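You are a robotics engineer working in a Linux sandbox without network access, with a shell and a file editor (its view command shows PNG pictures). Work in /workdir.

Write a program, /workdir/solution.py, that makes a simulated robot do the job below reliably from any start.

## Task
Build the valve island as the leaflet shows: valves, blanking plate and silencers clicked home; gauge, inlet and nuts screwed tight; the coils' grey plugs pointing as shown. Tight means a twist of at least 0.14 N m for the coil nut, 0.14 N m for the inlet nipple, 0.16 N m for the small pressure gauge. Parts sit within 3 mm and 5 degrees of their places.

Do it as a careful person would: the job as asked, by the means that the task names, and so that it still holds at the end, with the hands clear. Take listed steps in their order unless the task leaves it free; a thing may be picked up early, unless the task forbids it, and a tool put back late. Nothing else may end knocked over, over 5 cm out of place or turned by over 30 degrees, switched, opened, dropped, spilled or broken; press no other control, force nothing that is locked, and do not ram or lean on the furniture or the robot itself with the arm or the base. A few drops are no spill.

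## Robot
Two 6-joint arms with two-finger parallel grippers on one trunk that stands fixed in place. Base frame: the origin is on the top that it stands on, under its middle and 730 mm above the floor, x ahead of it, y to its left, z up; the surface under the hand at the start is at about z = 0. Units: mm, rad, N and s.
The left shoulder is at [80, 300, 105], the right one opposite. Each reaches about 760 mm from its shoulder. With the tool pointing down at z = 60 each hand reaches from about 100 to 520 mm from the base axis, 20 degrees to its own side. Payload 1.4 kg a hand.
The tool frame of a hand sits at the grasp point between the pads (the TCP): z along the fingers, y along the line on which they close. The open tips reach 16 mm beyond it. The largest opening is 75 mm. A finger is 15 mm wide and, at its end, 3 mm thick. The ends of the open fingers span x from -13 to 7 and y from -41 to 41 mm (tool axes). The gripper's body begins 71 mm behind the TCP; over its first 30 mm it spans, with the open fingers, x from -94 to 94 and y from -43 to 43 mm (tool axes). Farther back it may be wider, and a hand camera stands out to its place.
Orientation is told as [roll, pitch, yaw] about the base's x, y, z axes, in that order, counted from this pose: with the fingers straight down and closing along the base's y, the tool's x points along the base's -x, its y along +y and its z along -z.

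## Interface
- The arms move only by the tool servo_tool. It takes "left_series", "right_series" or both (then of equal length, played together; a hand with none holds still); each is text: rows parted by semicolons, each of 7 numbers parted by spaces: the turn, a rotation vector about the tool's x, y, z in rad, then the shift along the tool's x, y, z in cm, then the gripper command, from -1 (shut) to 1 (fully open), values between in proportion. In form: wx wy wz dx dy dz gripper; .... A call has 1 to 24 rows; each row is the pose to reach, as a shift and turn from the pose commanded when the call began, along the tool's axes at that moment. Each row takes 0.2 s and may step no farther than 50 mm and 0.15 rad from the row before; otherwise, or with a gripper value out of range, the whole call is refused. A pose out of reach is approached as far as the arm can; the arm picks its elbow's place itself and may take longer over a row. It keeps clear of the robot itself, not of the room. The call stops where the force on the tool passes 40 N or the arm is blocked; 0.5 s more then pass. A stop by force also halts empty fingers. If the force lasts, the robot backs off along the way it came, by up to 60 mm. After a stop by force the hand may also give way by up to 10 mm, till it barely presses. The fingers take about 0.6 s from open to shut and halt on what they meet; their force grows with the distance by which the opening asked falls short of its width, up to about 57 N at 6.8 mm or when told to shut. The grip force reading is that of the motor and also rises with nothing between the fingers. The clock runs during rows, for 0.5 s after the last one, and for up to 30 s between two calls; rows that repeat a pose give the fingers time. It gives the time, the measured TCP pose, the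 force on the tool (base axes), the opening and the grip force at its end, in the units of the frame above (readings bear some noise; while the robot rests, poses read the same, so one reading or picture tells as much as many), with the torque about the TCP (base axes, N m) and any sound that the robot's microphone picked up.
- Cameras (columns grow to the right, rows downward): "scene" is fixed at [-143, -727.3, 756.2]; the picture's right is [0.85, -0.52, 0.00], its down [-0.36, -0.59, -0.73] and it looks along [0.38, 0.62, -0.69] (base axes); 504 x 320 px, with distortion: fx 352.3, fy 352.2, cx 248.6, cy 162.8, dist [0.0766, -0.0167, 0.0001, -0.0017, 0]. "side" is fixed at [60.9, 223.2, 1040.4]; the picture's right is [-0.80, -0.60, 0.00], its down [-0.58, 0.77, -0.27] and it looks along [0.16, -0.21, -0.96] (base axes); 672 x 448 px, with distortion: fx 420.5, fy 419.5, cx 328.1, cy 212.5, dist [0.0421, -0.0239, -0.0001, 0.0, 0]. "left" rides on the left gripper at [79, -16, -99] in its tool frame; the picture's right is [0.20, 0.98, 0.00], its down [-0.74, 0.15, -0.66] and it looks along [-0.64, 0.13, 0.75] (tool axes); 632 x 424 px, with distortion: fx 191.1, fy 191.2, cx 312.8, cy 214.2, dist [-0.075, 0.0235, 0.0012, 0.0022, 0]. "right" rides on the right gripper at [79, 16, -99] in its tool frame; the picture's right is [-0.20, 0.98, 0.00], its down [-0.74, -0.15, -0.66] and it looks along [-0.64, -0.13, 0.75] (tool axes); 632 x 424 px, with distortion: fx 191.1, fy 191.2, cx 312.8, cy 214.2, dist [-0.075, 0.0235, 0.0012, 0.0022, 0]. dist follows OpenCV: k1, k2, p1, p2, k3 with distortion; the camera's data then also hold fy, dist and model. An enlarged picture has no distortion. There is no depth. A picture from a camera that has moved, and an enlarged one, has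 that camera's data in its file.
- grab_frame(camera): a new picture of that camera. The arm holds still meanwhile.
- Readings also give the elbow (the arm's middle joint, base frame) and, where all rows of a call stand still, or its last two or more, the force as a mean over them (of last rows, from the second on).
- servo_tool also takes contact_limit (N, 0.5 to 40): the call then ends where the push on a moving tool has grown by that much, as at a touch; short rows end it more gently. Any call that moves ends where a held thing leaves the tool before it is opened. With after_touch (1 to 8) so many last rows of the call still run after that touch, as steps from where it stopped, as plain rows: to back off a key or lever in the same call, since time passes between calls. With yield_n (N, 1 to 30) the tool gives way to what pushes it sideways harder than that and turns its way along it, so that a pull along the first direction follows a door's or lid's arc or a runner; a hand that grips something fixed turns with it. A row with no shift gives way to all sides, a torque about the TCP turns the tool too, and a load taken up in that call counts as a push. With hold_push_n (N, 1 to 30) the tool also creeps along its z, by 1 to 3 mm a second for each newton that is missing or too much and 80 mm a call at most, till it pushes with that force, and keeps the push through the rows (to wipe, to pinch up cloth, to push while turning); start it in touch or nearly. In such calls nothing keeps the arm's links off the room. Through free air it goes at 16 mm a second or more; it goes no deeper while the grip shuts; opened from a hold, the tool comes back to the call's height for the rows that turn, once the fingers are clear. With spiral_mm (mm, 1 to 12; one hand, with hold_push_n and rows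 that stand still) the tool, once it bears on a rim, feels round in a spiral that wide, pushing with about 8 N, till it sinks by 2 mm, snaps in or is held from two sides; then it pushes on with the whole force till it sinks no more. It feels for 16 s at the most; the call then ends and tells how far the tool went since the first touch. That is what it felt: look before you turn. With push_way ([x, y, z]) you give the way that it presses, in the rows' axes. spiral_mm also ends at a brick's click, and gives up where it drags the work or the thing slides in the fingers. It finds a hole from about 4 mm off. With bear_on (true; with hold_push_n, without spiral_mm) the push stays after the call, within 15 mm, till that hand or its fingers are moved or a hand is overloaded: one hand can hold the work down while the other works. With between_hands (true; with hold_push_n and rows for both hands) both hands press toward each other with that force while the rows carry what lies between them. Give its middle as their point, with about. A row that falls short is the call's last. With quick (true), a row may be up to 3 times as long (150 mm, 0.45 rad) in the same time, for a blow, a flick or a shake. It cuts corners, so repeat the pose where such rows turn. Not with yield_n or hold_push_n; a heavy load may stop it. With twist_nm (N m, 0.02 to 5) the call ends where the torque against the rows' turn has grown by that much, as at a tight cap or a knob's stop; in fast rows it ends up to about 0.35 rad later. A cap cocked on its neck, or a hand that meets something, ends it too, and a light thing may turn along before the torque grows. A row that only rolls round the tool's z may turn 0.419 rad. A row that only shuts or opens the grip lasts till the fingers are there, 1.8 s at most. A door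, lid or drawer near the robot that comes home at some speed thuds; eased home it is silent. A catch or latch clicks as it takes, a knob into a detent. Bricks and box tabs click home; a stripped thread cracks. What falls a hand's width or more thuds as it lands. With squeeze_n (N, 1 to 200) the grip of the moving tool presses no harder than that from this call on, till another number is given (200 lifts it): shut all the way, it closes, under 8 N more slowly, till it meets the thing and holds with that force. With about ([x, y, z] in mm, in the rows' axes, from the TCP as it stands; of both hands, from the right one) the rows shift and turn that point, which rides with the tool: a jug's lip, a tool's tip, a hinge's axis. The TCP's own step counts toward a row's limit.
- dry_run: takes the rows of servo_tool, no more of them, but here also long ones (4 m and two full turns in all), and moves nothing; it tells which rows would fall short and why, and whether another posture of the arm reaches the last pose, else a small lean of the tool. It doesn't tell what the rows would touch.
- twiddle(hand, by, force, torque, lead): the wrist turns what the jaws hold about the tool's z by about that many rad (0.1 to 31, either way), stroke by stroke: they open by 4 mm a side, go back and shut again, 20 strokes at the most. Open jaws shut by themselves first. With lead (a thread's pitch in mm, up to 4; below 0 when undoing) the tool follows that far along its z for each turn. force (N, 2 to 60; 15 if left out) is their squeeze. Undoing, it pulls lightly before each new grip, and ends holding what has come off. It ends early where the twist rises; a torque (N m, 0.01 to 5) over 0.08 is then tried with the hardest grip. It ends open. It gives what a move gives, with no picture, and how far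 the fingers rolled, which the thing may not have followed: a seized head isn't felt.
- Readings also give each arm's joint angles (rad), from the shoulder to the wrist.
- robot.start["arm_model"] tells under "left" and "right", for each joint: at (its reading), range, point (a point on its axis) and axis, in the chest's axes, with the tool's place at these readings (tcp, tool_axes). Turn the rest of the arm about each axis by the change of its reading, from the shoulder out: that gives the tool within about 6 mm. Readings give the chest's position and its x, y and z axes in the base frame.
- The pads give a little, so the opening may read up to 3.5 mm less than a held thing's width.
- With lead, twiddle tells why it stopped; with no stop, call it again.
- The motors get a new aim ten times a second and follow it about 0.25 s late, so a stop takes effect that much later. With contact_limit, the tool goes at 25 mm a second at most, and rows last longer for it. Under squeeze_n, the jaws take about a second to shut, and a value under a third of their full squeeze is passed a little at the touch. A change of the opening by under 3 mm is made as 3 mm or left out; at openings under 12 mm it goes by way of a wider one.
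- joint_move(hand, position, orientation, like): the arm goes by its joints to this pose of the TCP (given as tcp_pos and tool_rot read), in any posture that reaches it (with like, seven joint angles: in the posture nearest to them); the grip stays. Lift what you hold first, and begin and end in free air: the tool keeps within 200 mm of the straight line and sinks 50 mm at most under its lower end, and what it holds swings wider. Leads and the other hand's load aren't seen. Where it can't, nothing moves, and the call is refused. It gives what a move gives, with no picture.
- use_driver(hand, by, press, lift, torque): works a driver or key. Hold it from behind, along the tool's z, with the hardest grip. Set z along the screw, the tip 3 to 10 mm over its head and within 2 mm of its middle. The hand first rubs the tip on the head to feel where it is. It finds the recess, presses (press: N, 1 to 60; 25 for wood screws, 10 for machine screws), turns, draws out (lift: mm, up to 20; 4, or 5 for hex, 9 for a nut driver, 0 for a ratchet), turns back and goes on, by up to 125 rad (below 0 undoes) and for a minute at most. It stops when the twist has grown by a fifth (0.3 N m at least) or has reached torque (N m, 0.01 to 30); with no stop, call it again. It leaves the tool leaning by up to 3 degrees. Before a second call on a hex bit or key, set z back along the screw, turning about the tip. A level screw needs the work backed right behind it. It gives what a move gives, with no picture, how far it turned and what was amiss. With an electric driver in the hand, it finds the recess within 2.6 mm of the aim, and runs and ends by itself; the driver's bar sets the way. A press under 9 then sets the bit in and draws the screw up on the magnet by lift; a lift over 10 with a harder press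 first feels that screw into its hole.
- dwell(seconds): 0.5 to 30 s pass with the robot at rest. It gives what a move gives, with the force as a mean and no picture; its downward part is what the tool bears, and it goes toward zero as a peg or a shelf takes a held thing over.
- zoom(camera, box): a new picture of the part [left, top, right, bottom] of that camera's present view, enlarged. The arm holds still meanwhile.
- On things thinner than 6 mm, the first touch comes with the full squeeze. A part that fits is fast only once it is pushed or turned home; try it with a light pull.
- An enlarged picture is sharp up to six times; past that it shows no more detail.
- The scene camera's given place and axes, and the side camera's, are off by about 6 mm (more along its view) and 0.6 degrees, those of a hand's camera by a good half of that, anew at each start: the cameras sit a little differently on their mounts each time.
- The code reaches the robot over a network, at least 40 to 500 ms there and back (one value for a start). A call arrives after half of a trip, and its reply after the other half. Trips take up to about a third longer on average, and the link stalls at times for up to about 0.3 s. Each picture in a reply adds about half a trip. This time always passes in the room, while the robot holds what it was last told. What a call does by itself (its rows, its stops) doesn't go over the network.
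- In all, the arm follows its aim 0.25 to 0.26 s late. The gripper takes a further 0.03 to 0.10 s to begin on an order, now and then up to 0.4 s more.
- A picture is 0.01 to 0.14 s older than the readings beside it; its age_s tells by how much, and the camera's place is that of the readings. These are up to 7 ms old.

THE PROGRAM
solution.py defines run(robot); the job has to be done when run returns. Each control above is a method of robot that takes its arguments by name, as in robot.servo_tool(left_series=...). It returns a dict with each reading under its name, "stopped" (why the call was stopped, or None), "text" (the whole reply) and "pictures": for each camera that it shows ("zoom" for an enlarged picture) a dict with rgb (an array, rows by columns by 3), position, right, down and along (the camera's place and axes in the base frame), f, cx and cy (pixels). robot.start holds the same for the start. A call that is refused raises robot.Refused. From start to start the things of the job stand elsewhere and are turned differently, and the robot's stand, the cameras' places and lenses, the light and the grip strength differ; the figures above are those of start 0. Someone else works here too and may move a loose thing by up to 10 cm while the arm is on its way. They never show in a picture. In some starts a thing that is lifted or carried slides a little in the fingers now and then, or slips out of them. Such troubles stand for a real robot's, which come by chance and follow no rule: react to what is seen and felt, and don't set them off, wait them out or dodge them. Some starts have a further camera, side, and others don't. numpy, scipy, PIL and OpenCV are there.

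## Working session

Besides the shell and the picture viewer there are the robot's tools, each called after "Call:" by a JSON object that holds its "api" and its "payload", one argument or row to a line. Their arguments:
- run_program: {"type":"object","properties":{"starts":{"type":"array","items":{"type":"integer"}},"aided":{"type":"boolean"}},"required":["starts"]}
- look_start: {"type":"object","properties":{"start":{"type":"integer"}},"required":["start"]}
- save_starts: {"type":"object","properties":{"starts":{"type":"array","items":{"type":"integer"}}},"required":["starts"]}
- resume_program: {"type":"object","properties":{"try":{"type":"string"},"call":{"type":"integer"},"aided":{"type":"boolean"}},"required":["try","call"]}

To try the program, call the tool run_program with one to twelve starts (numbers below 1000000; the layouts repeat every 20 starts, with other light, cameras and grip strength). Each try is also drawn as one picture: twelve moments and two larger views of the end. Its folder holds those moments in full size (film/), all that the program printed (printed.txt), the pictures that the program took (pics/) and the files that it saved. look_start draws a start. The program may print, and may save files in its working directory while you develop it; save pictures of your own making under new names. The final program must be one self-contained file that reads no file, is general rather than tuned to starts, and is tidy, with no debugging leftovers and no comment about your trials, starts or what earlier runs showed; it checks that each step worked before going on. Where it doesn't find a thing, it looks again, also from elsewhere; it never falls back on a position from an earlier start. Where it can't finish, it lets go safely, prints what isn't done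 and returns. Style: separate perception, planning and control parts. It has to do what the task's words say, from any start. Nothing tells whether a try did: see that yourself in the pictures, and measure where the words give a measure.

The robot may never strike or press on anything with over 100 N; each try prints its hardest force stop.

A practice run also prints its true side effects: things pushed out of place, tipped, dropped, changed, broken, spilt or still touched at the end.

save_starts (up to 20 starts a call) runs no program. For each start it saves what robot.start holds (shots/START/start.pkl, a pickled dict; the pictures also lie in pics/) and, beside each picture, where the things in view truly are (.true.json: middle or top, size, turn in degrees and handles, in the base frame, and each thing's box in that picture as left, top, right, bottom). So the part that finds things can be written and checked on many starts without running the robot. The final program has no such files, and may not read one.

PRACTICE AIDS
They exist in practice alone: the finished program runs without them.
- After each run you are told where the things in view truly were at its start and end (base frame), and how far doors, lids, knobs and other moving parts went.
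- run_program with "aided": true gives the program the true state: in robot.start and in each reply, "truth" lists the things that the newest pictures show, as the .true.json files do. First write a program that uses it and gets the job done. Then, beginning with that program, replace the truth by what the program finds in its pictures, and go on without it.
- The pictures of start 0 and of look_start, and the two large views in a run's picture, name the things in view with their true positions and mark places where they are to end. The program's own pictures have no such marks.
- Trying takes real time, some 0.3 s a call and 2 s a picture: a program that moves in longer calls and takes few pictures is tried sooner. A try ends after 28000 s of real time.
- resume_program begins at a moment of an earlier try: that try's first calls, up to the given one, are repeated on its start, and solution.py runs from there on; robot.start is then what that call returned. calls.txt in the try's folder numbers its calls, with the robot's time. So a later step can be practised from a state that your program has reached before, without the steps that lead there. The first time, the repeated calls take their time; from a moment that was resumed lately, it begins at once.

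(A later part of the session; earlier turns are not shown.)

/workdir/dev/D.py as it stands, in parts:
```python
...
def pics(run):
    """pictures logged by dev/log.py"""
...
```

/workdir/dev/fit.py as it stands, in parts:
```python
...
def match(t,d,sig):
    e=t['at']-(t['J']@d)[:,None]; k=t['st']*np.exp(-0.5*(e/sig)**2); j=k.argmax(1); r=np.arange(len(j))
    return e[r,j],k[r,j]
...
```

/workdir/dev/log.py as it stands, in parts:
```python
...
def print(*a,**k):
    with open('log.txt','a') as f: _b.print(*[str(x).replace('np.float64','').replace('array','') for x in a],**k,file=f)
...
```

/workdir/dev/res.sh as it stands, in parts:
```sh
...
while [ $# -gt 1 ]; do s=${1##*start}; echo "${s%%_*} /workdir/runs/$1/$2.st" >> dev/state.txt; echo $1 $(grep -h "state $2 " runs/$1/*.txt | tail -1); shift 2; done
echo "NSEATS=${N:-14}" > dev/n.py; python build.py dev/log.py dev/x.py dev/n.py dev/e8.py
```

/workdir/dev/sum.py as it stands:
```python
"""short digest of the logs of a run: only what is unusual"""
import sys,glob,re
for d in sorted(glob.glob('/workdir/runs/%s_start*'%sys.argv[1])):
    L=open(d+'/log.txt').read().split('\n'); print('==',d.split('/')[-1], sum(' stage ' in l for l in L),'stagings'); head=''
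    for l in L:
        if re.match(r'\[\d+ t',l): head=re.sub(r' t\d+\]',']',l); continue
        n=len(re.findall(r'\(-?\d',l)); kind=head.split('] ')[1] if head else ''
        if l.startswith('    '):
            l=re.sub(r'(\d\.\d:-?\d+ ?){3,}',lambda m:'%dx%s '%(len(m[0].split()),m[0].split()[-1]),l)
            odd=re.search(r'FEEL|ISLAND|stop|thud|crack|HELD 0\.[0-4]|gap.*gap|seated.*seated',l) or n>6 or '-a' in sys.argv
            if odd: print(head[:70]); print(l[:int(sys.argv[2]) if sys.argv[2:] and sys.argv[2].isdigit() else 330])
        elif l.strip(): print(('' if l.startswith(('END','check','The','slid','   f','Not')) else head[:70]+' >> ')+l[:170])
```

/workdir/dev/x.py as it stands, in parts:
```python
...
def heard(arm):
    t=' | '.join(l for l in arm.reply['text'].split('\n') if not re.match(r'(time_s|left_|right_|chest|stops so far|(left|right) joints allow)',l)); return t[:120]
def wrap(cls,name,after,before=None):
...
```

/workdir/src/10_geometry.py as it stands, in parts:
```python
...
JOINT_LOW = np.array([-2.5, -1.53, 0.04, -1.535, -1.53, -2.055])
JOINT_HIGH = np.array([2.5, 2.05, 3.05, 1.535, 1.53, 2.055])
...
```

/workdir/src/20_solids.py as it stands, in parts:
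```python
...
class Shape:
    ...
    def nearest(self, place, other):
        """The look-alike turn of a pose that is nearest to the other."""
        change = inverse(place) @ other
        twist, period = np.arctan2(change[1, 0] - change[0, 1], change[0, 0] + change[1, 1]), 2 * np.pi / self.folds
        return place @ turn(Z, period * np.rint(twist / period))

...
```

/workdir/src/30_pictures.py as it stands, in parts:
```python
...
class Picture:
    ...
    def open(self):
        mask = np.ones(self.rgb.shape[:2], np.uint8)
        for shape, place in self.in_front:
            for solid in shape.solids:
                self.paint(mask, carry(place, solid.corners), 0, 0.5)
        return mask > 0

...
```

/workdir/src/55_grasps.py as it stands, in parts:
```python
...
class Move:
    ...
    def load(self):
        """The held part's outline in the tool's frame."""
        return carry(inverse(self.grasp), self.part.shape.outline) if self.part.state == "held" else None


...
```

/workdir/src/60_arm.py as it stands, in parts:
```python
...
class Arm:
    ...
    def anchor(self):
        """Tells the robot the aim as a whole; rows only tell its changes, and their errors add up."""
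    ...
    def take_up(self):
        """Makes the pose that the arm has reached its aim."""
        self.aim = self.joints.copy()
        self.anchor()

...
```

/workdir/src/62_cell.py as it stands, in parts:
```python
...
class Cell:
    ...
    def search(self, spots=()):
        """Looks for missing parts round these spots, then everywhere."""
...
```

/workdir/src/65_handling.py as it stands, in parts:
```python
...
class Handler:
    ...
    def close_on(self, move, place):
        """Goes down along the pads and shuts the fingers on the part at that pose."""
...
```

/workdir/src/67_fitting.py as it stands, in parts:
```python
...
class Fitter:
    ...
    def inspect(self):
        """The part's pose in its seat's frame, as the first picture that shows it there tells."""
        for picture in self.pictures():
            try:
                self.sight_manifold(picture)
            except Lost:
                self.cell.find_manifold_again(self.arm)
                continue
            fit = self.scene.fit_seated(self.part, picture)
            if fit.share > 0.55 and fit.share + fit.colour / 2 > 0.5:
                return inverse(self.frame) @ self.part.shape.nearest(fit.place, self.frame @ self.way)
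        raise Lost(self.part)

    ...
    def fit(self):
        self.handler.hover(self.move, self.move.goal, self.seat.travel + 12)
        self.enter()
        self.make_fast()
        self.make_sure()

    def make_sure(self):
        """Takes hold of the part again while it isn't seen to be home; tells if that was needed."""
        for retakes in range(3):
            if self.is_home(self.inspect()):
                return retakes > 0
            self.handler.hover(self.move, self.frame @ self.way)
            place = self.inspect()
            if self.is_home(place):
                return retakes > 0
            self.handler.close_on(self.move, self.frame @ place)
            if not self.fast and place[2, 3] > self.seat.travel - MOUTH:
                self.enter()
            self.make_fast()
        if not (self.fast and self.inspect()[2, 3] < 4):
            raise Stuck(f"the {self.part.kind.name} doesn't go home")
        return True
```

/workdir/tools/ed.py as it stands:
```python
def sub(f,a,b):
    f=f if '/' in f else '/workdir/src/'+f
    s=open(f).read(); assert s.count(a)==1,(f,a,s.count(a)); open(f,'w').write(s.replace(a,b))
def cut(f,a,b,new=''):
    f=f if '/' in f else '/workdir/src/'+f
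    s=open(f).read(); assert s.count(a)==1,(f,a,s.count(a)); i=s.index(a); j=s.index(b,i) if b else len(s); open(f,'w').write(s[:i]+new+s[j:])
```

```bash
cd /workdir && python dev/sum.py 040 | grep -v "^check coil seated [0-9. ]*z[-0-9. ]*yaw[-0-9.]*$" | cut -c1-250 | head -120
```

```text
== 040_start80 8 stagings
   found 14 err [ 0.27 -0.58 -0.46] [1.65 1.34 0.84]
slid r [239. -83.] -2 -> [245. -65.] 8 got [245. -65.] 6
[592] coil l SEAT c3 w23 [15. 15.] [366. 169.  23.] >> coil: the coil is not where it was
[592] coil l SEAT c3 w23 [15. 15.] [366. 169.  23.]
    refit 0.83 0.91 d1.9 gap23.2 <<600 stopped in row 6 (left hand): the held thing left the tool; the commanded pose is now the measured one>>
[592] coil l SEAT c3 w23 [15. 15.] [366. 169.  23.] >>   searched [615] [[366. 168.  52.]] missing []
[660] coil r stage [350. 175.   8.] c9 w23 [32. 52.] [460. 108.  18.] >> coil: the coil lies otherwise than thought
[660] coil r stage [350. 175.   8.] c9 w23 [32. 52.] [460. 108.  18.] >>   searched [676] [[459. 109.  22.]] missing []
slid r [243. -69.] 5 -> [230. -65.] 5 got [245. -65.] 5
[692] coil l stage [341. 138.  44.] c6 w23 [40. 40.] [461. 107.  20.]
    refit 0.90 0.91 d6.2 gap23.5 <<702 stopped in row 10 (left hand): the held thing left the tool; the commanded pose is now the measured one>>
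[692] coil l stage [341. 138.  44.] c6 w23 [40. 40.] [461. 107.  20.] >>   GO FAILED the left arm was stopped: stopped in row 10 (left hand): the held thing left the tool; the commanded pose is now the measured one left [-0.76 -0.19  2.38  0.3
[692] coil l stage [341. 138.  44.] c6 w23 [40. 40.] [461. 107.  20.] >> coil: the left arm was stopped: stopped in row 10 (left hand): the held thing left the tool; the commanded pose is now the measured one
[692] coil l stage [341. 138.  44.] c6 w23 [40. 40.] [461. 107.  20.] >>   searched [716] [[344. 139.  51.]] missing []
[761] coil nut r SEAT c4 w20 [0. 0.] [ 292. -349.   15.]
    refit 0.83 0.99 d2.0 gap19.4 <<771 stopped in row 22 (right hand): the held thing left the tool; the commanded pose is now the measured one>>
[761] coil nut r SEAT c4 w20 [0. 0.] [ 292. -349.   15.] >>   GO FAILED the right arm was stopped: stopped in row 22 (right hand): the held thing left the tool; the commanded pose is now the measured one right [ 0.88 -0.07  2.    
[761] coil nut r SEAT c4 w20 [0. 0.] [ 292. -349.   15.] >> coil nut: the right arm was stopped: stopped in row 22 (right hand): the held thing left the tool; the commanded pose is now the measured one
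[761] coil nut r SEAT c4 w20 [0. 0.] [ 292. -349.   15.] >>   searched [785] [[ 237. -127.   83.]] missing []
[785] coil nut r SEAT c4 w20 [0. 0.] [ 231. -306.   15.]
    refit 0.84 0.98 d0.4 gap19.7 (0.5 -4.0 21.2) (-0.2 0.3 3.8) 10x2.6:10 <<862 stopped in row 13 (right hand): the held thing left the tool; the commanded pose is now the measured one>> 2.6:5 <<869 stopped in row 14 (right hand): the held thing left
check coil seated 0.76 0.15 z-0.4 yaw-3.2 seated 0.78 0.11 z-0.4 yaw-3.2 gap43.5 (1.3 -0.8 -0.2) seated 0.78 0.04 z-0.5 yaw-2.6
[1017] coil nut r SEAT c6 w20 [0. 0.] [ 253. -144.    6.] >> coil nut: the right arm was stopped: out of reach
[1017] coil nut r SEAT c6 w20 [0. 0.] [ 253. -144.    6.]
    seated 0.86 0.86 z0.4 yaw1.7 seated 0.85 0.87 z0.4 yaw2.2 <<1152 stopped in row 19 (right hand): the force on the tool passed its limit at 52 N (the readings are from after the stop); t>> ANCHOR REFUSED <<1154 right hand out of reach, approached 
[1017] coil nut r SEAT c6 w20 [0. 0.] [ 253. -144.    6.] >>   GO FAILED the right arm was stopped: out of reach right [ 1.46  0.84  1.39  1.58  0.68 -0.97] [ 1.14  0.04  1.73  1.43  0.02 -1.87] by hover
[1017] coil nut r SEAT c6 w20 [0. 0.] [ 253. -144.    6.] >> coil nut: the right arm was stopped: out of reach
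[1017] coil nut r SEAT c6 w20 [0. 0.] [ 253. -144.    6.] >>   GO FAILED the right arm was stopped: out of reach right [ 1.46  0.84  1.39  1.58  0.68 -0.97] [ 1.14  0.04  1.73  1.43  0.02 -1.87] by hover
[1017] coil nut r SEAT c6 w20 [0. 0.] [ 253. -144.    6.] >> coil nut: the right arm was stopped: out of reach
[1017] coil nut r SEAT c6 w20 [0. 0.] [ 253. -144.    6.] >>   GO FAILED the right arm was stopped: out of reach right [ 1.46  0.84  1.39  1.58  0.68 -0.97] [ 1.14  0.04  1.73  1.43  0.02 -1.87] by hover
[1017] coil nut r SEAT c6 w20 [0. 0.] [ 253. -144.    6.] >> coil nut: the right arm was stopped: out of reach
Not done: the coil nut can't be checked. Still to be fitted: nothing else.
END 1171 t 1463 cpu 185 mb 487
== 040_start81 11 stagings
 >>    MISS green valve [320.0, 215.0, 43.0] 0
 >>    FALSE green valve [318.17 211.74   3.95]
   found 14 err [-1.24 -3.93 -0.47] [1.61 2.75 0.44]
slid r [344. -77.] 176 -> [215.  10.] 139 got [219.   7.] 142
slid r [219.   7.] 142 -> [215.  10.] 133 got [218.  10.] 137
[166] gauge r SEAT c2 w40 [0. 0.] [ 477. -387.   33.]
    refit 0.96 0.87 d1.9 gap38.5 <<175 stopped in row 6 (right hand): the held thing left the tool; the commanded pose is now the measured one>>
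[166] gauge r SEAT c2 w40 [0. 0.] [ 477. -387.   33.] >>   GO FAILED the right arm was stopped: stopped in row 6 (right hand): the held thing left the tool; the commanded pose is now the measured one right [ 0.12  0.48  1.41  1
[166] gauge r SEAT c2 w40 [0. 0.] [ 477. -387.   33.] >> gauge: the right arm was stopped: stopped in row 6 (right hand): the held thing left the tool; the commanded pose is now the measured one
[166] gauge r SEAT c2 w40 [0. 0.] [ 477. -387.   33.] >>   searched [189] [[ 471. -298.   66.]] missing []
[311] inlet nipple r stage [ 190. -100.   -0.] c9 w11 [52. 38.] [ 320.
    refit 0.84 0.81 d1.0 gap10.7 <<320 stopped in row 24 (right hand): the held thing left the tool; the commanded pose is now the measured one>>
[311] inlet nipple r stage [ 190. -100.   -0.] c9 w11 [52. 38.] [ 320. >>   GO FAILED the right arm was stopped: stopped in row 24 (right hand): the held thing left the tool; the commanded pose is now the measured one right [ 0.32 -0.17  2.27  
[311] inlet nipple r stage [ 190. -100.   -0.] c9 w11 [52. 38.] [ 320. >> inlet nipple: the right arm was stopped: stopped in row 24 (right hand): the held thing left the tool; the commanded pose is now the measured one
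[311] inlet nipple r stage [ 190. -100.   -0.] c9 w11 [52. 38.] [ 320. >>   searched [334] [[ 278. -138.   50.]] missing []
[643] green valve r stage [398.  -5.  12.] c15 w58 [53. 30.] [318. 212 >> green valve: the green valve lies otherwise than thought
[671] coil l SEAT c3 w43 [22. 22.] [443. 130.  23.] >> coil: the coil is not where it was
[671] coil l SEAT c3 w43 [22. 22.] [443. 130.  23.]
    refit 0.76 0.95 d4.8 gap43.3 <<679 stopped in row 7 (left hand): the held thing left the tool; the commanded pose is now the measured one>>
[671] coil l SEAT c3 w43 [22. 22.] [443. 130.  23.] >>   searched [693] [[441. 134.  52.]] missing []
[717] coil l SEAT c4 w43 [22. 22.] [438. 141.  25.]
    refit 0.77 0.93 d1.5 gap43.7 (-0.3 0.4 44.3) (1.8 -0.6 26.6) (1.4 -0.4 13.3) (0.9 0.5 10.9) (1.2 0.4 10.0) (1.0 0.2 8.9) (0.9 0.4 8.0) (1.9 0.7 0.9) seated 0.77 0.83 z0.1 yaw1.0
[909] coil nut r SEAT c4 w20 [0. 0.] [ 290. -367.   15.]
    refit 0.82 0.98 d2.0 gap19.6 (0.6 3.1 21.8) (-0.4 -0.1 4.2) 10x2.6:9 <<986 stopped in row 16 (right hand): the held thing left the tool; the commanded pose is now the measured one>> 2.6:0 <<993 stopped in row 20 (right hand): the held thing left 
The valve island is built.
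END 1162 t 1481 cpu 175 mb 457
== 040_start82 7 stagings
   found 14 err [-0.41 -0.83  0.06] [1.99 2.28 7.24]
slid l [243. -85.] -13 -> [200. -35.] -59 got [207. -43.] -54
slid r [207. -43.] -54 -> [215. -35.] -54 got [215. -30.] -53
[250] inlet nipple r stage [300.  10.  -0.] c15 w11 [54. 38.] [ 383. -
    refit 0.89 0.45 d3.2 gap9.5 HELD 0.44 d1.9 a3
[271] inlet nipple r SEAT c3 w11 [0. 0.] [300.  10.  17.] >> inlet nipple: the inlet nipple is not where it was
[271] inlet nipple r SEAT c3 w11 [0. 0.] [300.  10.  17.] >>   searched [289] [[300.  10.  17.]] missing []
[396] silencer r SEAT c6 w15 [37. 52.] [ 333. -419.   16.]
    refit 0.83 0.80 d2.4 gap13.7 (2.1 -1.2 31.6) (-0.0 0.0 13.4) (-0.6 -0.0 13.9) <<417 the right tool went since the first touch: [-2.0, -2.6, -10.4] | stopped in row 2 (right hand): it sank and bears again,>> <<418 >> FEEL (0.5 0.1 4.2) p8 (0.5 -0.
[501] red valve l stage [340.  33.  12.] c14 w58 [8. 8.] [210. 377.  2
    refit 0.79 1.00 d1.5 gap57.8 <<511 stopped in row 6 (left hand): the held thing left the tool; the commanded pose is now the measured one>>
[501] red valve l stage [340.  33.  12.] c14 w58 [8. 8.] [210. 377.  2 >>   GO FAILED the left arm was stopped: stopped in row 6 (left hand): the held thing left the tool; the commanded pose is now the measured one left [ 0.21  0.07  2.01  1.08
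[501] red valve l stage [340.  33.  12.] c14 w58 [8. 8.] [210. 377.  2 >> red valve: the left arm was stopped: stopped in row 6 (left hand): the held thing left the tool; the commanded pose is now the measured one
[501] red valve l stage [340.  33.  12.] c14 w58 [8. 8.] [210. 377.  2 >>   searched [526] [[285. 342.  46.]] missing []
The valve island is built.
END 1004 t 1292 cpu 145 mb 457
== 040_start83 8 stagings
 >>    TILT solenoid coil [423.0, 392.0, 23.0] 0 175
   found 14 err [-0.01 -0.06 -0.46] [2.03 1.41 0.46]
slid l [312.  -6.] -102 -> [200. -20.] -56 got [202. -14.] -59
[397] silencer l SEAT c4 w15 [45. 45.] [ 391. -208.   16.] >> silencer: the silencer is not where it was
[397] silencer l SEAT c4 w15 [45. 45.] [ 391. -208.   16.] >>   searched [414] [[ 391. -208.   16.]] missing []
[481] blue valve r stage [330. 100.  -0.] c7 w58 [53. 38.] [326. 215. 
    refit 0.73 0.94 d5.3 gap57.7 <<491 stopped in row 9 (right hand): the held thing left the tool; the commanded pose is now the measured one>>
[481] blue valve r stage [330. 100.  -0.] c7 w58 [53. 38.] [326. 215.  >>   GO FAILED the right arm was stopped: stopped in row 9 (right hand): the held thing left the tool; the commanded pose is now the measured one right [ 0.97  0.32  1.81  0
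[481] blue valve r stage [330. 100.  -0.] c7 w58 [53. 38.] [326. 215.  >> blue valve: the right arm was stopped: stopped in row 9 (right hand): the held thing left the tool; the commanded pose is now the measured one
[481] blue valve r stage [330. 100.  -0.] c7 w58 [53. 38.] [326. 215.  >>   searched [506] [[288. 105.  56.]] missing []
[709] coil l stage [392. 230.  20.] c17 w43 [53. 30.] [420. 391.  22.] >> coil: the coil lies otherwise than thought
The valve island is built.
END 1149 t 1633 cpu 158 mb 456
== 040_start84 7 stagings
   found 14 err [-0.82  0.02 -0.43] [1.16 2.   0.48]
slid l [262.  54.] 152 -> [215.  10.] 134 got [226.   4.] 135
[225] inlet nipple r stage [270. 100.  -0.] c11 w11 [44. 38.] [ 411. - >> inlet nipple: the inlet nipple is not where it was
[225] inlet nipple r stage [270. 100.  -0.] c11 w11 [44. 38.] [ 411. -
    <226 head pan, tilt: [0.003, 1.059]> <227 head pan, tilt: [0.003, 1.059]> refit 0.88 0.81 d1.0 <230 head pan, tilt: [0.003, 1.059]> <231 head pan, tilt: [0.003, 1.059]> <232 head pan, tilt: [0.003, 1.059]> gap10.5 <<233 head pan, tilt: [0.003, 1.
[225] inlet nipple r stage [270. 100.  -0.] c11 w11 [44. 38.] [ 411. - >>   searched [247] [[ 411. -367.   38.]] missing []
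[288] inlet nipple l SEAT c3 w11 [0. 0.] [350. 150.  17.]
    <289 head pan, tilt: [0.003, 1.059]> <290 head pan, tilt: [0.003, 1.059]> refit 0.87 0.83 d4.9 <293 head pan, tilt: [0.003, 1.059]> <294 head pan, tilt: [0.003, 1.059]> <295 head pan, tilt: [0.003, 1.059]> gap10.5 <296 head pan, tilt: [0.003, 1.0
[662] coil l SEAT c3 w23 [15. 15.] [287. 431.  23.] >> coil: the coil is not where it was
[662] coil l SEAT c3 w23 [15. 15.] [287. 431.  23.]
    <663 head pan, tilt: [0.003, 1.059]> <665 head pan, tilt: [0.003, 1.059]> refit 0.79 0.80 d4.3 <668 head pan, tilt: [0.003, 1.059]> <669 head pan, tilt: [0.003, 1.059]> <670 head pan, tilt: [0.003, 1.059]> gap23.2 <<671 head pan, tilt: [0.003, 1.
[662] coil l SEAT c3 w23 [15. 15.] [287. 431.  23.] >>   searched [685] [[290. 432.  59.]] missing []
[755] coil nut r SEAT c4 w20 [0. 0.] [ 255. -199.   15.]
    <756 head pan, tilt: [0.003, 1.059]> <757 head pan, tilt: [0.003, 1.059]> <758 head pan, tilt: [0.003, 1.059]> refit 0.83 0.98 d1.8 <761 head pan, tilt: [0.003, 1.059]> <762 head pan, tilt: [0.003, 1.059]> <763 head pan, tilt: [0.003, 1.059]> gap
[897] coil nut r SEAT c4 w20 [0. 0.] [ 238. -240.   15.]
    <898 head pan, tilt: [0.003, 1.059]> <899 head pan, tilt: [0.003, 1.059]> refit 0.83 0.99 d1.3 <902 head pan, tilt: [0.003, 1.059]> <903 head pan, tilt: [0.003, 1.059]> <904 head pan, tilt: [0.003, 1.059]> gap19.8 <905 head pan, tilt: [0.003, 1.0
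[1034] coil nut l SEAT c4 w20 [37.  0.] [ 188. -174.   11.]
    <1035 head pan, tilt: [0.003, 1.059]> <1036 head pan, tilt: [0.003, 1.059]> <1038 head pan, tilt: [0.003, 1.059]> refit 0.88 0.72 d6.6 <1041 head pan, tilt: [0.003, 1.059]> <1042 head pan, tilt: [0.003, 1.059]> <1043 head pan, tilt: [0.003, 1.059
check coil <1181 head pan, tilt: [0.003, 1.059]> <1182 head pan, tilt: [0.003, 1.059]> seated 0.75 0.29 z0.5 yaw-1.6
check coil <1185 head pan, tilt: [0.003, 1.059]> <1186 head pan, tilt: [0.003, 1.059]> seated 0.76 0.57 z-0.6 yaw0.1
check coil <1189 head pan, tilt: [0.003, 1.059]> <1190 head pan, tilt: [0.003, 1.059]> seated 0.78 0.50 z0.1 yaw-1.9
The valve island is built.
END 1193 t 1739 cpu 149 mb 502
== 040_start85 13 stagings
   found 14 err [-0.24 -0.82 -0.44] [1.48 2.08 1.07]
slid r [246.  -4.] -141 -> [245.  25.] 146 got [246.  20.] 155
[436] silencer l SEAT c4 w15 [45. 45.] [ 250. -110.    7.] >> silencer: the silencer is not where it was
```

```bash
cd /workdir && grep -n "check\|\[1017" -A1 runs/040_start80/log.txt | tail -32 | cut -c1-700; sed -n '1130,1175p' runs/040_start80/calls.txt | tr '\n' ';' | cut -c1-1500; cat runs/040_start80/states.txt | tail -8
```

```text
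60:[1017 t1265] coil nut r SEAT c6 w20 [0. 0.] [ 253. -144.    6.]
61-    refit 0.82 0.81 d2.1 gap19.4 (0.5 -2.1 22.6) (-1.4 1.1 9.3) (0.7 -0.3 4.6) 2.6:4 2.6:2 2.6:3 2.6:4 2.6:7 2.6:9 2.6:7 2.6:5 2.6:8 2.6:14 | 15 21 26 28 27 22 14 10 19 30 27 20 36 seated 0.80 0.80 z0.1 yaw5.7
62:check coil seated 0.78 0.50 z-0.7 yaw0.1
63:check coil seated 0.76 0.15 z-0.4 yaw-3.2 seated 0.78 0.11 z-0.4 yaw-3.2 gap43.5 (1.3 -0.8 -0.2) seated 0.78 0.04 z-0.5 yaw-2.6
64-coil nut: the right arm was stopped: out of reach
--
75:Not done: the coil nut can't be checked. Still to be fitted: nothing else.
76-    <<1170 right hand out of reach, approached as far as the arm can: row 1 (row 1: joint 4 at its end (1 is at the shoulder); shor>> ANCHOR REFUSED
1130 2217.2 s servo_tool;1131 2218.6 s servo_tool;1132 2219.4 s joint_move;1133 2219.5 s zoom;1134 2221.7 s servo_tool;1135 2223.6 s servo_tool;1136 2225.3 s servo_tool;1137 2226.9 s servo_tool;1138 2227.0 s zoom;1139 2228.7 s servo_tool;1140 2229.9 s servo_tool;1141 2231.7 s servo_tool;1142 2231.8 s zoom;1143 2234.2 s servo_tool;1144 2239.6 s servo_tool;1145 2240.8 s servo_tool;1146 2241.7 s joint_move;1147 2241.8 s zoom;1148 2243.2 s servo_tool;1149 2244.6 s servo_tool;1150 2245.4 s joint_move;1151 2245.5 s zoom;1152 2250.1 s servo_tool;1153 2251.1 s servo_tool;1154 2252.0 s servo_tool;1155 2253.2 s servo_tool;1156 2254.7 s servo_tool;1157 2256.0 s servo_tool;1158 2257.4 s servo_tool;1159 2258.6 s servo_tool;1160 2260.5 s servo_tool;1161 2262.1 s servo_tool;
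state go772 call 772
state m785 call 785
state s11 call 918
state s12 call 1017
state s13 call 1119
state go1161 call 1161
state go1165 call 1165
state go1169 call 1169
```

View /workdir/runs/040_start80/film.png

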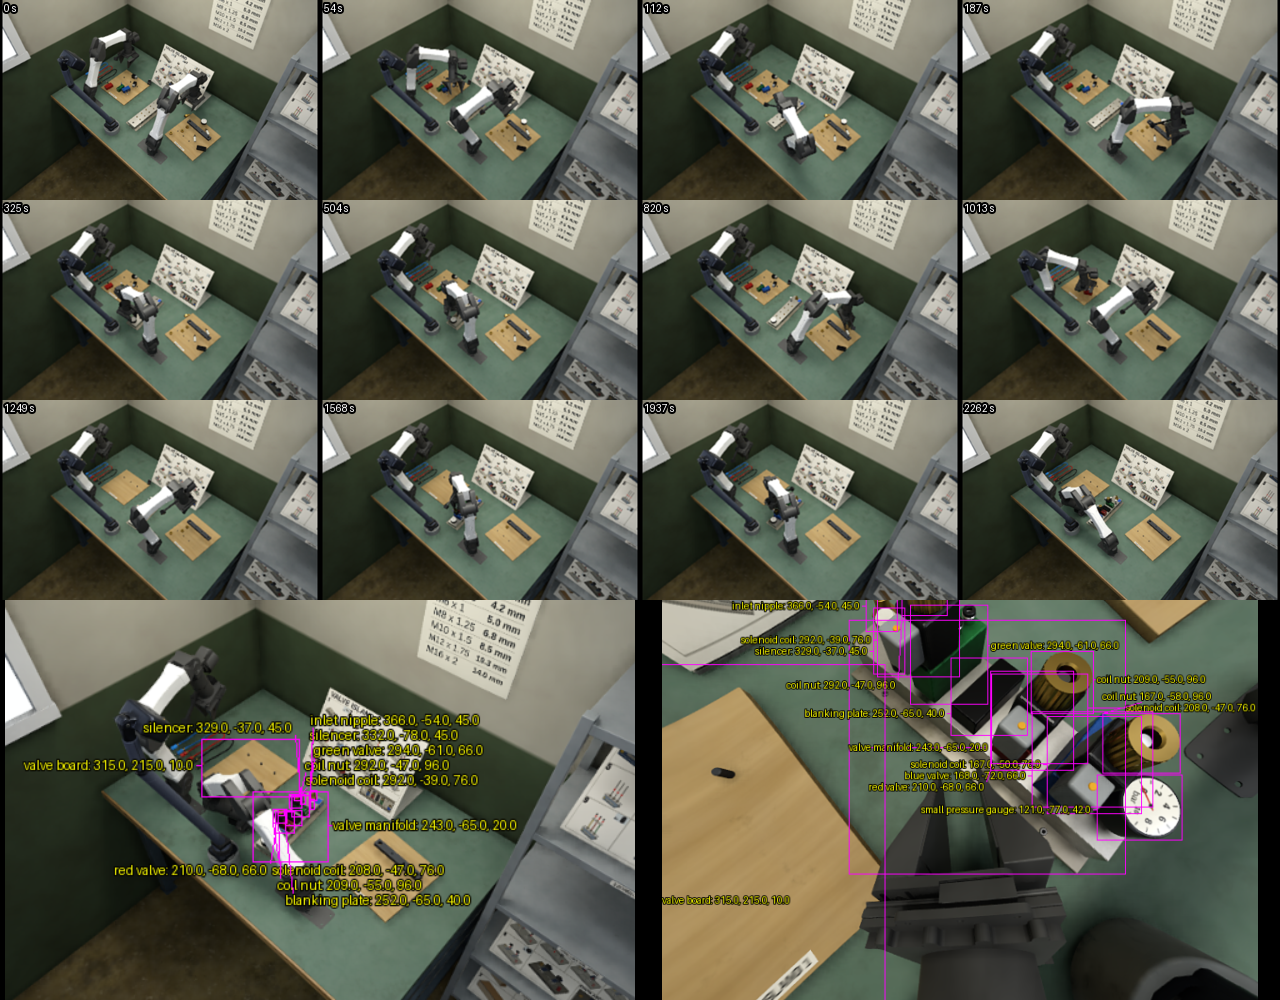

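```bash
cd /workdir && sed -n '64,68p' runs/040_start80/log.txt | cut -c1-1500; head -c 600 runs/040_start80/calls.txt; ls runs/040_start80; python - <<'E'
import pickle,numpy as np
np.set_printoptions(precision=2,suppress=True,linewidth=190)
L=pickle.load(open('runs/040_start80/pics.pkl','rb'))
for l in L[-8:]: print(l['n'],l['by'],l['hand'],l['joints'],l['gap'])
E
sed -n '/^JOINT_LOW/,/^def joint_margin/p' src/10_geometry.py | head -70; grep -n "POLE\|pole" src/*.py
```

```text
coil nut: the right arm was stopped: out of reach
    seated 0.86 0.86 z0.4 yaw1.7 seated 0.85 0.87 z0.4 yaw2.2 <<1152 stopped in row 19 (right hand): the force on the tool passed its limit at 52 N (the readings are from after the stop); t>> ANCHOR REFUSED <<1154 right hand out of reach, approached as far as the arm can: row 1 (row 1: joint 4 at its end (1 is at the shoulder); shor>> ANCHOR REFUSED <<1156 right hand out of reach, approached as far as the arm can: row 1 (row 1: joint 4 at its end (1 is at the shoulder); shor>> ANCHOR REFUSED
    <<1158 right hand out of reach, approached as far as the arm can: row 1 (row 1: joint 4 at its end (1 is at the shoulder); shor>> ANCHOR REFUSED <<1160 right hand out of reach, approached as far as the arm can: row 1 (row 1: joint 4 at its end (1 is at the shoulder); shor>> ANCHOR REFUSED
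  GO FAILED the right arm was stopped: out of reach right [ 1.46  0.84  1.39  1.58  0.68 -0.97] [ 1.14  0.04  1.73  1.43  0.02 -1.87] by hover
coil nut: the right arm was stopped: out of reach
1 2.2 s servo_tool
2 4.4 s servo_tool
3 6.4 s servo_tool
4 7.8 s servo_tool
5 7.9 s zoom
6 9.6 s servo_tool
7 9.7 s zoom
8 12.5 s servo_tool
9 12.6 s zoom
10 14.7 s servo_tool
11 14.8 s zoom
12 17.3 s servo_tool
13 17.4 s zoom
14 19.1 s servo_tool
15 21.1 s servo_tool
16 22.5 s servo_tool
17 22.6 s zoom
18 24.3 s servo_tool
19 24.4 s zoom
20 27.3 s servo_tool
21 27.4 s zoom
22 29.4 s servo_tool
23 29.5 s zoom
24 32.0 s servo_tool
25 32.1 s zoom
26 33.7 s servo_tool
27 39.5 s servo_tool
28 39.6 s zoom
29 42.4 s servo_tool
30 42.5 s zoom
31 45.2 s servo_tool
32 45.3 s zoom
33 49.4 s servo_tool
3a.st
b150.st
b692.st
calls.txt
film
film.png
go1161.pkl
go1161.st
go1165.pkl
go1165.st
go1169.pkl
go1169.st
go703.pkl
go703.st
go772.pkl
go772.st
log.txt
m278.st
m298.st
m431.st
m475.st
m519.st
m615.st
m665.st
m716.st
m738.st
m785.st
pics
pics.pkl
printed.txt
s
s0.st
s1.st
s10.st
s11.st
s12.st
s13.st
s2.st
s3.st
s4.st
s5.st
s6.st
s7.st
s8.st
s9.st
solution.py
states.txt
1119 pictures right [ 0.86  0.51  1.13  1.53  0.03 -0.43] 27.8
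1124 pictures left [-1.26  0.16  1.61  0.97  0.1   0.2 ] 30.2
1129 pictures right [1.08 0.01 1.76 1.22 0.33 0.94] 49.7
1133 pictures right [1.08 0.01 1.78 1.19 0.34 0.93] 49.7
1138 sight right [1.09 0.   1.95 1.02 0.35 0.96] 43.5
1142 pictures right [ 1.09 -0.01  1.84  1.14  0.35  0.95] 49.4
1147 pictures right [ 1.14  0.04  1.73  1.43  0.02 -1.86] 27.3
1151 pictures right [ 1.14  0.04  1.73  1.43  0.02 -1.86] 27.3
JOINT_LOW = np.array([-2.5, -1.53, 0.04, -1.535, -1.53, -2.055])
JOINT_HIGH = np.array([2.5, 2.05, 3.05, 1.535, 1.53, 2.055])
TOOL_DOWN = turn(Y, np.pi)


def link_frames(foot, joints):
    """The frame at the far end of each link; the last one is the tool's."""
    frames = [pose(position=foot)]
    for index, (axis, link) in enumerate(LINKS):
        frames.append(frames[-1] @ turn(axis, joints[..., index]) @ pose(position=link))
    return frames[1:]


def forward(foot, joints):
    return link_frames(foot, joints)[-1]


def backward(foot, tools):
    """Joints for tool poses, with the elbow up; NaN where the arm is too short."""
    wrist = tools[..., :3, 3] - tools[..., :3, :3] @ HAND - foot
    heading = np.arctan2(wrist[..., 1], wrist[..., 0])
    local = turn(Z, -heading) @ tools
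    pitch = np.arctan2(local[..., 0, 2], local[..., 2, 2]) % (2 * np.pi)
    side = -np.arcsin(np.clip(local[..., 1, 2], -1, 1))
    roll = np.arctan2(local[..., 1, 0], local[..., 1, 1])
    out = np.hypot(wrist[..., 0], wrist[..., 1]) - SHOULDER[0] - WRIST[2] * np.sin(pitch)
    up = wrist[..., 2] - SHOULDER[2] - WRIST[2] * np.cos(pitch)
    upper, fore = norm(UPPER_ARM), norm(FOREARM)
    cosine = (out ** 2 + up ** 2 - upper ** 2 - fore ** 2) / (2 * upper * fore)
    bend = np.arccos(np.where(np.abs(cosine) < 1, cosine, np.nan))
    shoulder = np.arctan2(out, up) - np.arctan2(fore * np.sin(bend), upper + fore * np.cos(bend))
    elbow = bend - np.arctan2(FOREARM[0], FOREARM[2])
    return np.stack([heading, shoulder, elbow, pitch - shoulder - elbow, side, roll], -1)


def jacobian(foot, joints):
    """The tool's motion in base axes (shift, then turn) for each joint's."""
    frames = link_frames(foot, joints)
    origins = [np.asarray(foot)] + [frame[:3, 3] for frame in frames[:-1]]
    axes = np.array([frame[:3, :3] @ axis for frame, (axis, _) in zip(frames, LINKS)])
    return np.r_[np.cross(axes, frames[-1][:3, 3] - origins).T, axes.T]


def joint_margin(joints):
src/25_models.py:44:POLE = Shape([lathe(BLACK, (100, 0), (100, 900), sides=12)], spacing=1000)
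src/45_scene.py:52:        self.barriers = [Thing(POLE, np.eye(4)), *[Thing(FOOT_GUARD, foot.place) for foot in self.feet]]
```

```bash
cd /workdir && cat src/45_scene.py; sed -n '/def nearest/,/^$/p;/def apart/,/^$/p' src/20_solids.py; python - <<'E'
import pickle,numpy as np
np.set_printoptions(precision=2,suppress=True,linewidth=190)
D=pickle.load(open('runs/040_start80/s13.st','rb'))
for p in D['parts']:
    if 'nut' in p[0]: print(p[0],p[1][:3,2],p[1][:3,3],p[2:])
E
```

```text
# ======================================================================================
# Perception: what is known of the scene
# ======================================================================================

def prior_in(frame, shift_spread, turn_spread):
    """Spreads told in another frame (its pose in the thing's), as information on the thing's pose."""
    back = frame[:3, :3].T
    rates = np.block([[back, back @ np.cross(np.eye(3), frame[:3, 3]).T], [np.zeros((3, 3)), back]])
    return rates.T @ information(shift_spread, turn_spread) @ rates


def levelled_part(kind, place):
    """The pose with the nearest way of resting taken exactly, if it is close to one."""
    ups = carry(turn(Z, circle_steps(min(kind.shape.folds, 360))), [*kind.ups, -Z]).reshape(-1, 3) @ place[:3, :3].T
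    up, centre = ups[ups[:, 2].argmax()], pose(position=carry(place, kind.shape.centre))
    return centre @ aligning(up, Z) @ inverse(centre) @ place if up[2] > np.cos(0.08) else place


def squared(kind, place):
    """Turns a round part about its own axis so that its x points as far up as it can."""
    lies = kind.shape.folds > 24 and np.hypot(*place[2, :2]) > 0.1
    return place @ turn(Z, np.arctan2(place[2, 1], place[2, 0]) * lies)


@lru_cache(2)
def island_with(seats):
    return joined([(MANIFOLD, np.eye(4)), *[(seat.kind.shape, seat.centred) for seat in seats]])


def fit_held(part, tool, picture, others):
    """Fits a part between the fingers, where it can only slide or pivot along the pads."""
    prior = prior_in(inverse(part.place) @ tool, [3, 0.5, 3], [0.015, 0.08, 0.015])
    picture.expect(others)

    def fit(start):
        found = fit_edges(part.shape, start, [picture], (2, 1.2, 0.6, 0.35, 0.25), prior, expected=part.place)
        return judge(part.shape, found, [picture])

    pivots = tool @ shift(0, 0, 8) @ turn(Y, 0.09 * np.arange(-3, 4)) @ shift(0, 0, -8) @ inverse(tool)
    best = max(map(fit, pivots @ part.place), key=lambda fit: fit.score)
    if best.share < 0.65:
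        steps = RANDOM.normal(size=(300, 6)) * [4, 0.3, 4, 0.01, 0.2, 0.01]
        starts = tool @ as_pose(steps) @ inverse(tool) @ part.place
        starts, _ = climb(part.shape, starts, [picture], [(10, 2, 0.5), (4, 30, 0.5)], np.repeat([1.5, 0.03], 3))
        best = max(best, *map(fit, starts), key=lambda fit: fit.score)
    return best


class Scene:
    def __init__(self, arms):
        self.feet = [Thing(FOOT_PLATE, shift(*arm.base)) for arm in arms]
        self.barriers = [Thing(POLE, np.eye(4)), *[Thing(FOOT_GUARD, foot.place) for foot in self.feet]]
        self.boards, self.leaflet, self.table, self.manifold = [], None, None, None
        self.parts, self.clutter = [], np.zeros((0, 3))
        self.unexplored = [Thing(block(100, 800, -800, 800, 80), np.eye(4))]

    @property
    def furniture(self):
        return [*self.feet, *self.boards, *[thing for thing in [self.leaflet] if thing]]

    def having(self, state):
        return [part for part in self.parts if part.state == state]

    def loose(self, kind):
        return [part for part in self.having("loose") if part.kind is kind]

    def occupant(self, seat):
        return next((part for part in self.having("fitted") if part.seat is seat), None)

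    def empty_seats(self):
        return [seat for seat in SEATS if not self.occupant(seat)]

    @property
    def island(self):
        """The manifold's shape with all that is fitted to it."""
        return island_with(tuple(part.seat for part in self.having("fitted")))

    def things(self, without=()):
        """All that stands on the table."""
        things = [*self.furniture, self.manifold, *self.having("loose"), *self.having("fitted")]
        return [thing for thing in things if thing and thing not in without]

    def around(self, point, reach, without=()):
        return [thing for thing in self.things(without)
                if norm(thing.centre - point) < thing.shape.radius + reach]

    def obstacles(self, without=()):
        walls = [Thing(wall, self.table.place) for wall in WALLS]
        return [*self.things(without), *self.barriers, *walls, *self.unexplored]

    def missing(self):
        return NEEDED - Counter(part.kind for part in self.parts)

    def move_manifold(self, place):
        for part in self.having("fitted"):
            part.place = place @ inverse(self.manifold.place) @ part.place
        self.manifold.place = place

    def fit_island(self, picture):
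        """Fits the manifold, with all that is on it, near its known pose."""
        others = [*self.having("held"), *[part for part in self.having("loose") if norm(part.centre - self.manifold.centre) < 200]]
        prior = information([10, 10, 4], [0.01, 0.01, 0.04])
        fits = [fit_edges(self.island, self.manifold.place, [picture], widths, prior, others)
                for widths in ((1.5, 0.8, 0.5, 0.3), (5, 3, 1.5, 0.8, 0.5, 0.3))]
        if max(fit.share for fit in fits) < 0.5:
            fits += [fit_edges(self.island, moved(self.manifold.place, 6 * way), [picture],
                               (4, 2, 1, 0.5, 0.3), prior, others) for way in (X, Y, Z, -X, -Y, -Z)]
        return max(fits, key=lambda fit: fit.share)

    def fit_seated(self, part, picture):
        """Fits a part on the axis of its seat, anywhere between its first touch and home."""
        near, home = self.around(part.centre, 80, [part]), self.manifold.place @ part.seat.centred
        picture.expect(near)
        yaws = {NIPPLE_KIND: [np.pi / 6], COIL_KIND: circle_steps(24)[1:]}.get(part.kind, [])
        starts = [home @ shift(0, 0, height) for height in np.arange(0, part.seat.travel + 1, 3.5)]
        starts += [home @ turn(Z, yaw) for yaw in yaws]
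        prior = information([0.3, 0.3, 4], [0.005, 0.005, 0.2])
        fits = [fit_edges(part.shape, start, [picture], (2, 1.2, 0.7, 0.4), prior, near) for start in starts]
        return max((judge(part.shape, fit, [picture]) for fit in fits), key=lambda fit: fit.score)

    def ground(self):
        """What loose parts may lie on."""
        return Relief([*self.furniture, self.manifold, *self.having("fitted")])

    def lay(self, part, place):
        """Notes that a part lies loose at about this pose."""
        place = squared(part.kind, levelled_part(part.kind, place))
        gap = support_gap(part.kind.body, place, self.ground())
        part.place, part.state, part.seat = moved(place, -gap * (-8 < gap < 3.5) * Z), "loose", None

    def refit(self, part, pictures, margin=1.0):
        """Fits a part that rests near its known pose."""
        near = self.around(part.centre, 80, [part])
        for picture in pictures:
            picture.expect(near)
        starts = [fit_edges(part.shape, moved(part.place, 3 * way), pictures, (2.5, 1.3),
                            information(4, 0.015), near).place for way in (0 * X, X, -X, Y, -Y)]
        starts = np.array([part.place, *starts])
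        fit = fit_part(part.kind, starts[part.shape.unlike(starts, 0.7, 6)], pictures, near, (1.5, 0.8, 0.4), margin)
        if fit.share < 0.8:
            spread = np.repeat([3.0, 0.1], 3)
            starts, _ = climb(part.shape, part.place[None], pictures, [(6, 200, 1), (3, 40, 0.5)], spread)
            other = fit_part(part.kind, starts, pictures, near, (2.5, 1.5, 0.8, 0.4), margin)
            fit = max(fit, other, key=lambda fit: fit.score)
        return fit

    def update(self, pictures):
        """Checks the loose parts that these pictures show, and searches them for missing ones."""
        for part in self.having("loose"):
            near = self.around(part.centre, 60, [part])
            views = best_views(pictures, part.centre, 0.7 * part.shape.radius, 3, near)
            if len(views) >= 2:
                fit = self.refit(part, views)
                part.place = fit.place
                if not certain(fit):
                    self.parts.remove(part)
        known = self.things()
        for picture in pictures:
            picture.expect(known)
        ground = self.ground()
        far, middle, _ = self.table.place[:3, 3]
        colours = ColourMap(pictures, ground, (60, middle - TABLE_WIDTH / 2), (far, middle + TABLE_WIDTH / 2))
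        self.parts += find_parts(self.missing(), pictures, colours, ground, known)
        for part in self.having("loose"):
            self.lay(part, part.place)
        if self.unexplored:
            cells = colours.clutter()
            self.clutter = cells[Relief(self.things()).height(cells, 5) <= cells[:, 2] + 1]
    def apart(self, first, second):
        """About how far the shape's points lie apart at two poses, look-alike turns aside."""
        change = inverse(first) @ second
        twist = np.arctan2(change[..., 1, 0] - change[..., 0, 1], change[..., 0, 0] + change[..., 1, 1])
        period = 2 * np.pi / self.folds
        angle = np.hypot(tilt_of(change), (twist + period / 2) % period - period / 2)
        centre = change[..., :3, :3] @ self.centre + change[..., :3, 3]
        return np.hypot(norm(centre - self.centre), 0.7 * self.radius * angle)

    def nearest(self, place, other):
        """The look-alike turn of a pose that is nearest to the other."""
        change = inverse(place) @ other
        twist, period = np.arctan2(change[1, 0] - change[0, 1], change[0, 0] + change[1, 1]), 2 * np.pi / self.folds
        return place @ turn(Z, period * np.rint(twist / period))

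coil nut [ 0.  0. -1.] [209.52 -54.88 102.  ] ('fitted', 12)
coil nut [ 0. -0. -1.] [167.71 -58.89 102.  ] ('fitted', 11)
coil nut [ 0. -0.  1.] [293.13 -46.85  90.  ] ('fitted', 13)
```

```bash
cd /workdir && PYTHONPATH=tools python - <<'E'
from ed import *
sub('src/67_fitting.py','''        """The part's pose in its seat's frame, as the first picture that shows it there tells."""''','''        """How the part stands in its seat, as the first picture that shows it there tells."""''')
sub('src/67_fitting.py','self.part.shape.nearest(fit.place, self.frame @ self.way)\n        raise','self.part.shape.nearest(fit.place, self.frame)\n        raise')
sub('src/67_fitting.py','self.handler.close_on(self.move, self.frame @ place)','self.handler.close_on(self.move, self.frame @ place @ self.way)')
sub('src/60_arm.py','''        self.aim = self.joints.copy()
        self.anchor()''','''        self.aim = self.joints.clip(JOINT_LOW, JOINT_HIGH)
        self.anchor()''')
sub('dev/x.py',"stops so far|","stops so far|head pan|")
E
python - <<'E'
import json
d=json.load(open('/workdir/shots/9/pics/000_scene.true.json'))
L=d if isinstance(d,list) else d.get('things',d)
print(L[0]); print(L[1])
E
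cat tools/truth.py; cat dev/sum.py
```

```text
{'name': 'valve manifold', 'centre': [303.0, 49.0, 20.0], 'size': [292.0, 100.0, 40.0], 'yaw': 1.0, 'tilt': 0, 'foot_top_z': [0.0, 40.0], 'box': [208, 149, 270, 192]}
{'name': 'solenoid coil', 'centre': [378.0, 336.0, 23.0], 'size': [24.0, 44.0, 28.0], 'yaw': 41.0, 'tilt': 0, 'foot_top_z': [9.0, 37.0], 'box': [221, 119, 231, 127]}
import json,glob
def truth(s):
    T={}
    for f in glob.glob(f'/workdir/shots/{s}/pics/*.true.json'):
        for t in json.load(open(f))['things']:
            T[(t['name'],tuple(t['centre']))]=t
    return [T[k] for k in sorted(T)]
"""short digest of the logs of a run: only what is unusual"""
import sys,glob,re
for d in sorted(glob.glob('/workdir/runs/%s_start*'%sys.argv[1])):
    L=open(d+'/log.txt').read().split('\n'); print('==',d.split('/')[-1], sum(' stage ' in l for l in L),'stagings'); head=''
    for l in L:
        if re.match(r'\[\d+ t',l): head=re.sub(r' t\d+\]',']',l); continue
        n=len(re.findall(r'\(-?\d',l)); kind=head.split('] ')[1] if head else ''
        if l.startswith('    '):
            l=re.sub(r'(\d\.\d:-?\d+ ?){3,}',lambda m:'%dx%s '%(len(m[0].split()),m[0].split()[-1]),l)
            odd=re.search(r'FEEL|ISLAND|stop|thud|crack|HELD 0\.[0-4]|gap.*gap|seated.*seated',l) or n>6 or '-a' in sys.argv
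            if odd: print(head[:70]); print(l[:int(sys.argv[2]) if sys.argv[2:] and sys.argv[2].isdigit() else 330])
        elif l.strip(): print(('' if l.startswith(('END','check','The','slid','   f','Not')) else head[:70]+' >> ')+l[:170])
```

```bash
cd /workdir && python - <<'E'
import glob,re,numpy as np
A=[];B=[]
for d in sorted(glob.glob('runs/037_*')+glob.glob('runs/040_*')):
    L=re.sub(r'<\d+ head[^>]*> ?','',open(d+'/log.txt').read()).split('\n'); a=[];b=[];head=''
    for l in L:
        if re.match(r'\[\d+ t',l): head=l
        elif l.startswith('check coil'): b.append(float(re.findall(r'yaw(-?[\d.]+)',l)[0]))
        elif l.startswith('    ') and re.search(r'\] coil . SEAT',head) and 'seated' in l: a.append((head.split()[3],head.split()[6],float(re.findall(r'yaw(-?[\d.]+)',l)[-1])))
    print(d[-7:],a,b)
E
```

```text
start78 [('l', 'w43', -1.5), ('l', 'w43', -0.8), ('l', 'w23', -0.1)] [-2.9, -0.7, -0.6]
start79 [('l', 'w43', -0.2), ('l', 'w23', 1.9), ('l', 'w23', -0.6)] [-1.6, 1.2, -0.1]
start92 [('l', 'w23', -0.4), ('l', 'w43', -1.2), ('l', 'w23', -0.9)] [0.2, -1.6, -0.6]
start93 [('l', 'w23', 0.3), ('l', 'w23', 0.0), ('l', 'w43', 0.2)] [-1.3, -1.1, -1.4]
start95 [('l', 'w23', 0.3), ('l', 'w23', 0.2), ('l', 'w23', 1.3)] [-0.4, -3.1, -0.8]
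start97 [('l', 'w23', 1.1), ('l', 'w23', -0.1), ('l', 'w43', -0.9)] [0.3, -1.1, -1.5]
start80 [('l', 'w23', 0.2), ('l', 'w23', 0.7), ('l', 'w23', 0.4)] [0.1, -3.2]
start81 [('l', 'w23', 0.1), ('l', 'w43', 1.0), ('l', 'w43', -0.7)] [0.5, -2.4, -1.8]
start82 [('l', 'w23', -0.1), ('l', 'w23', -0.2), ('l', 'w43', -0.2)] [0.3, -0.6, -0.6]
start83 [('l', 'w23', 0.1), ('l', 'w43', 0.4), ('l', 'w43', -0.6)] [-0.6, -1.8, -0.9]
start84 [('l', 'w23', 0.1), ('l', 'w23', 0.3), ('l', 'w23', -0.0)] [-1.6, 0.1, -1.9]
start85 [('l', 'w43', -0.7), ('l', 'w23', -0.1), ('l', 'w43', -0.0)] [-0.6, -0.1, -0.2]
```

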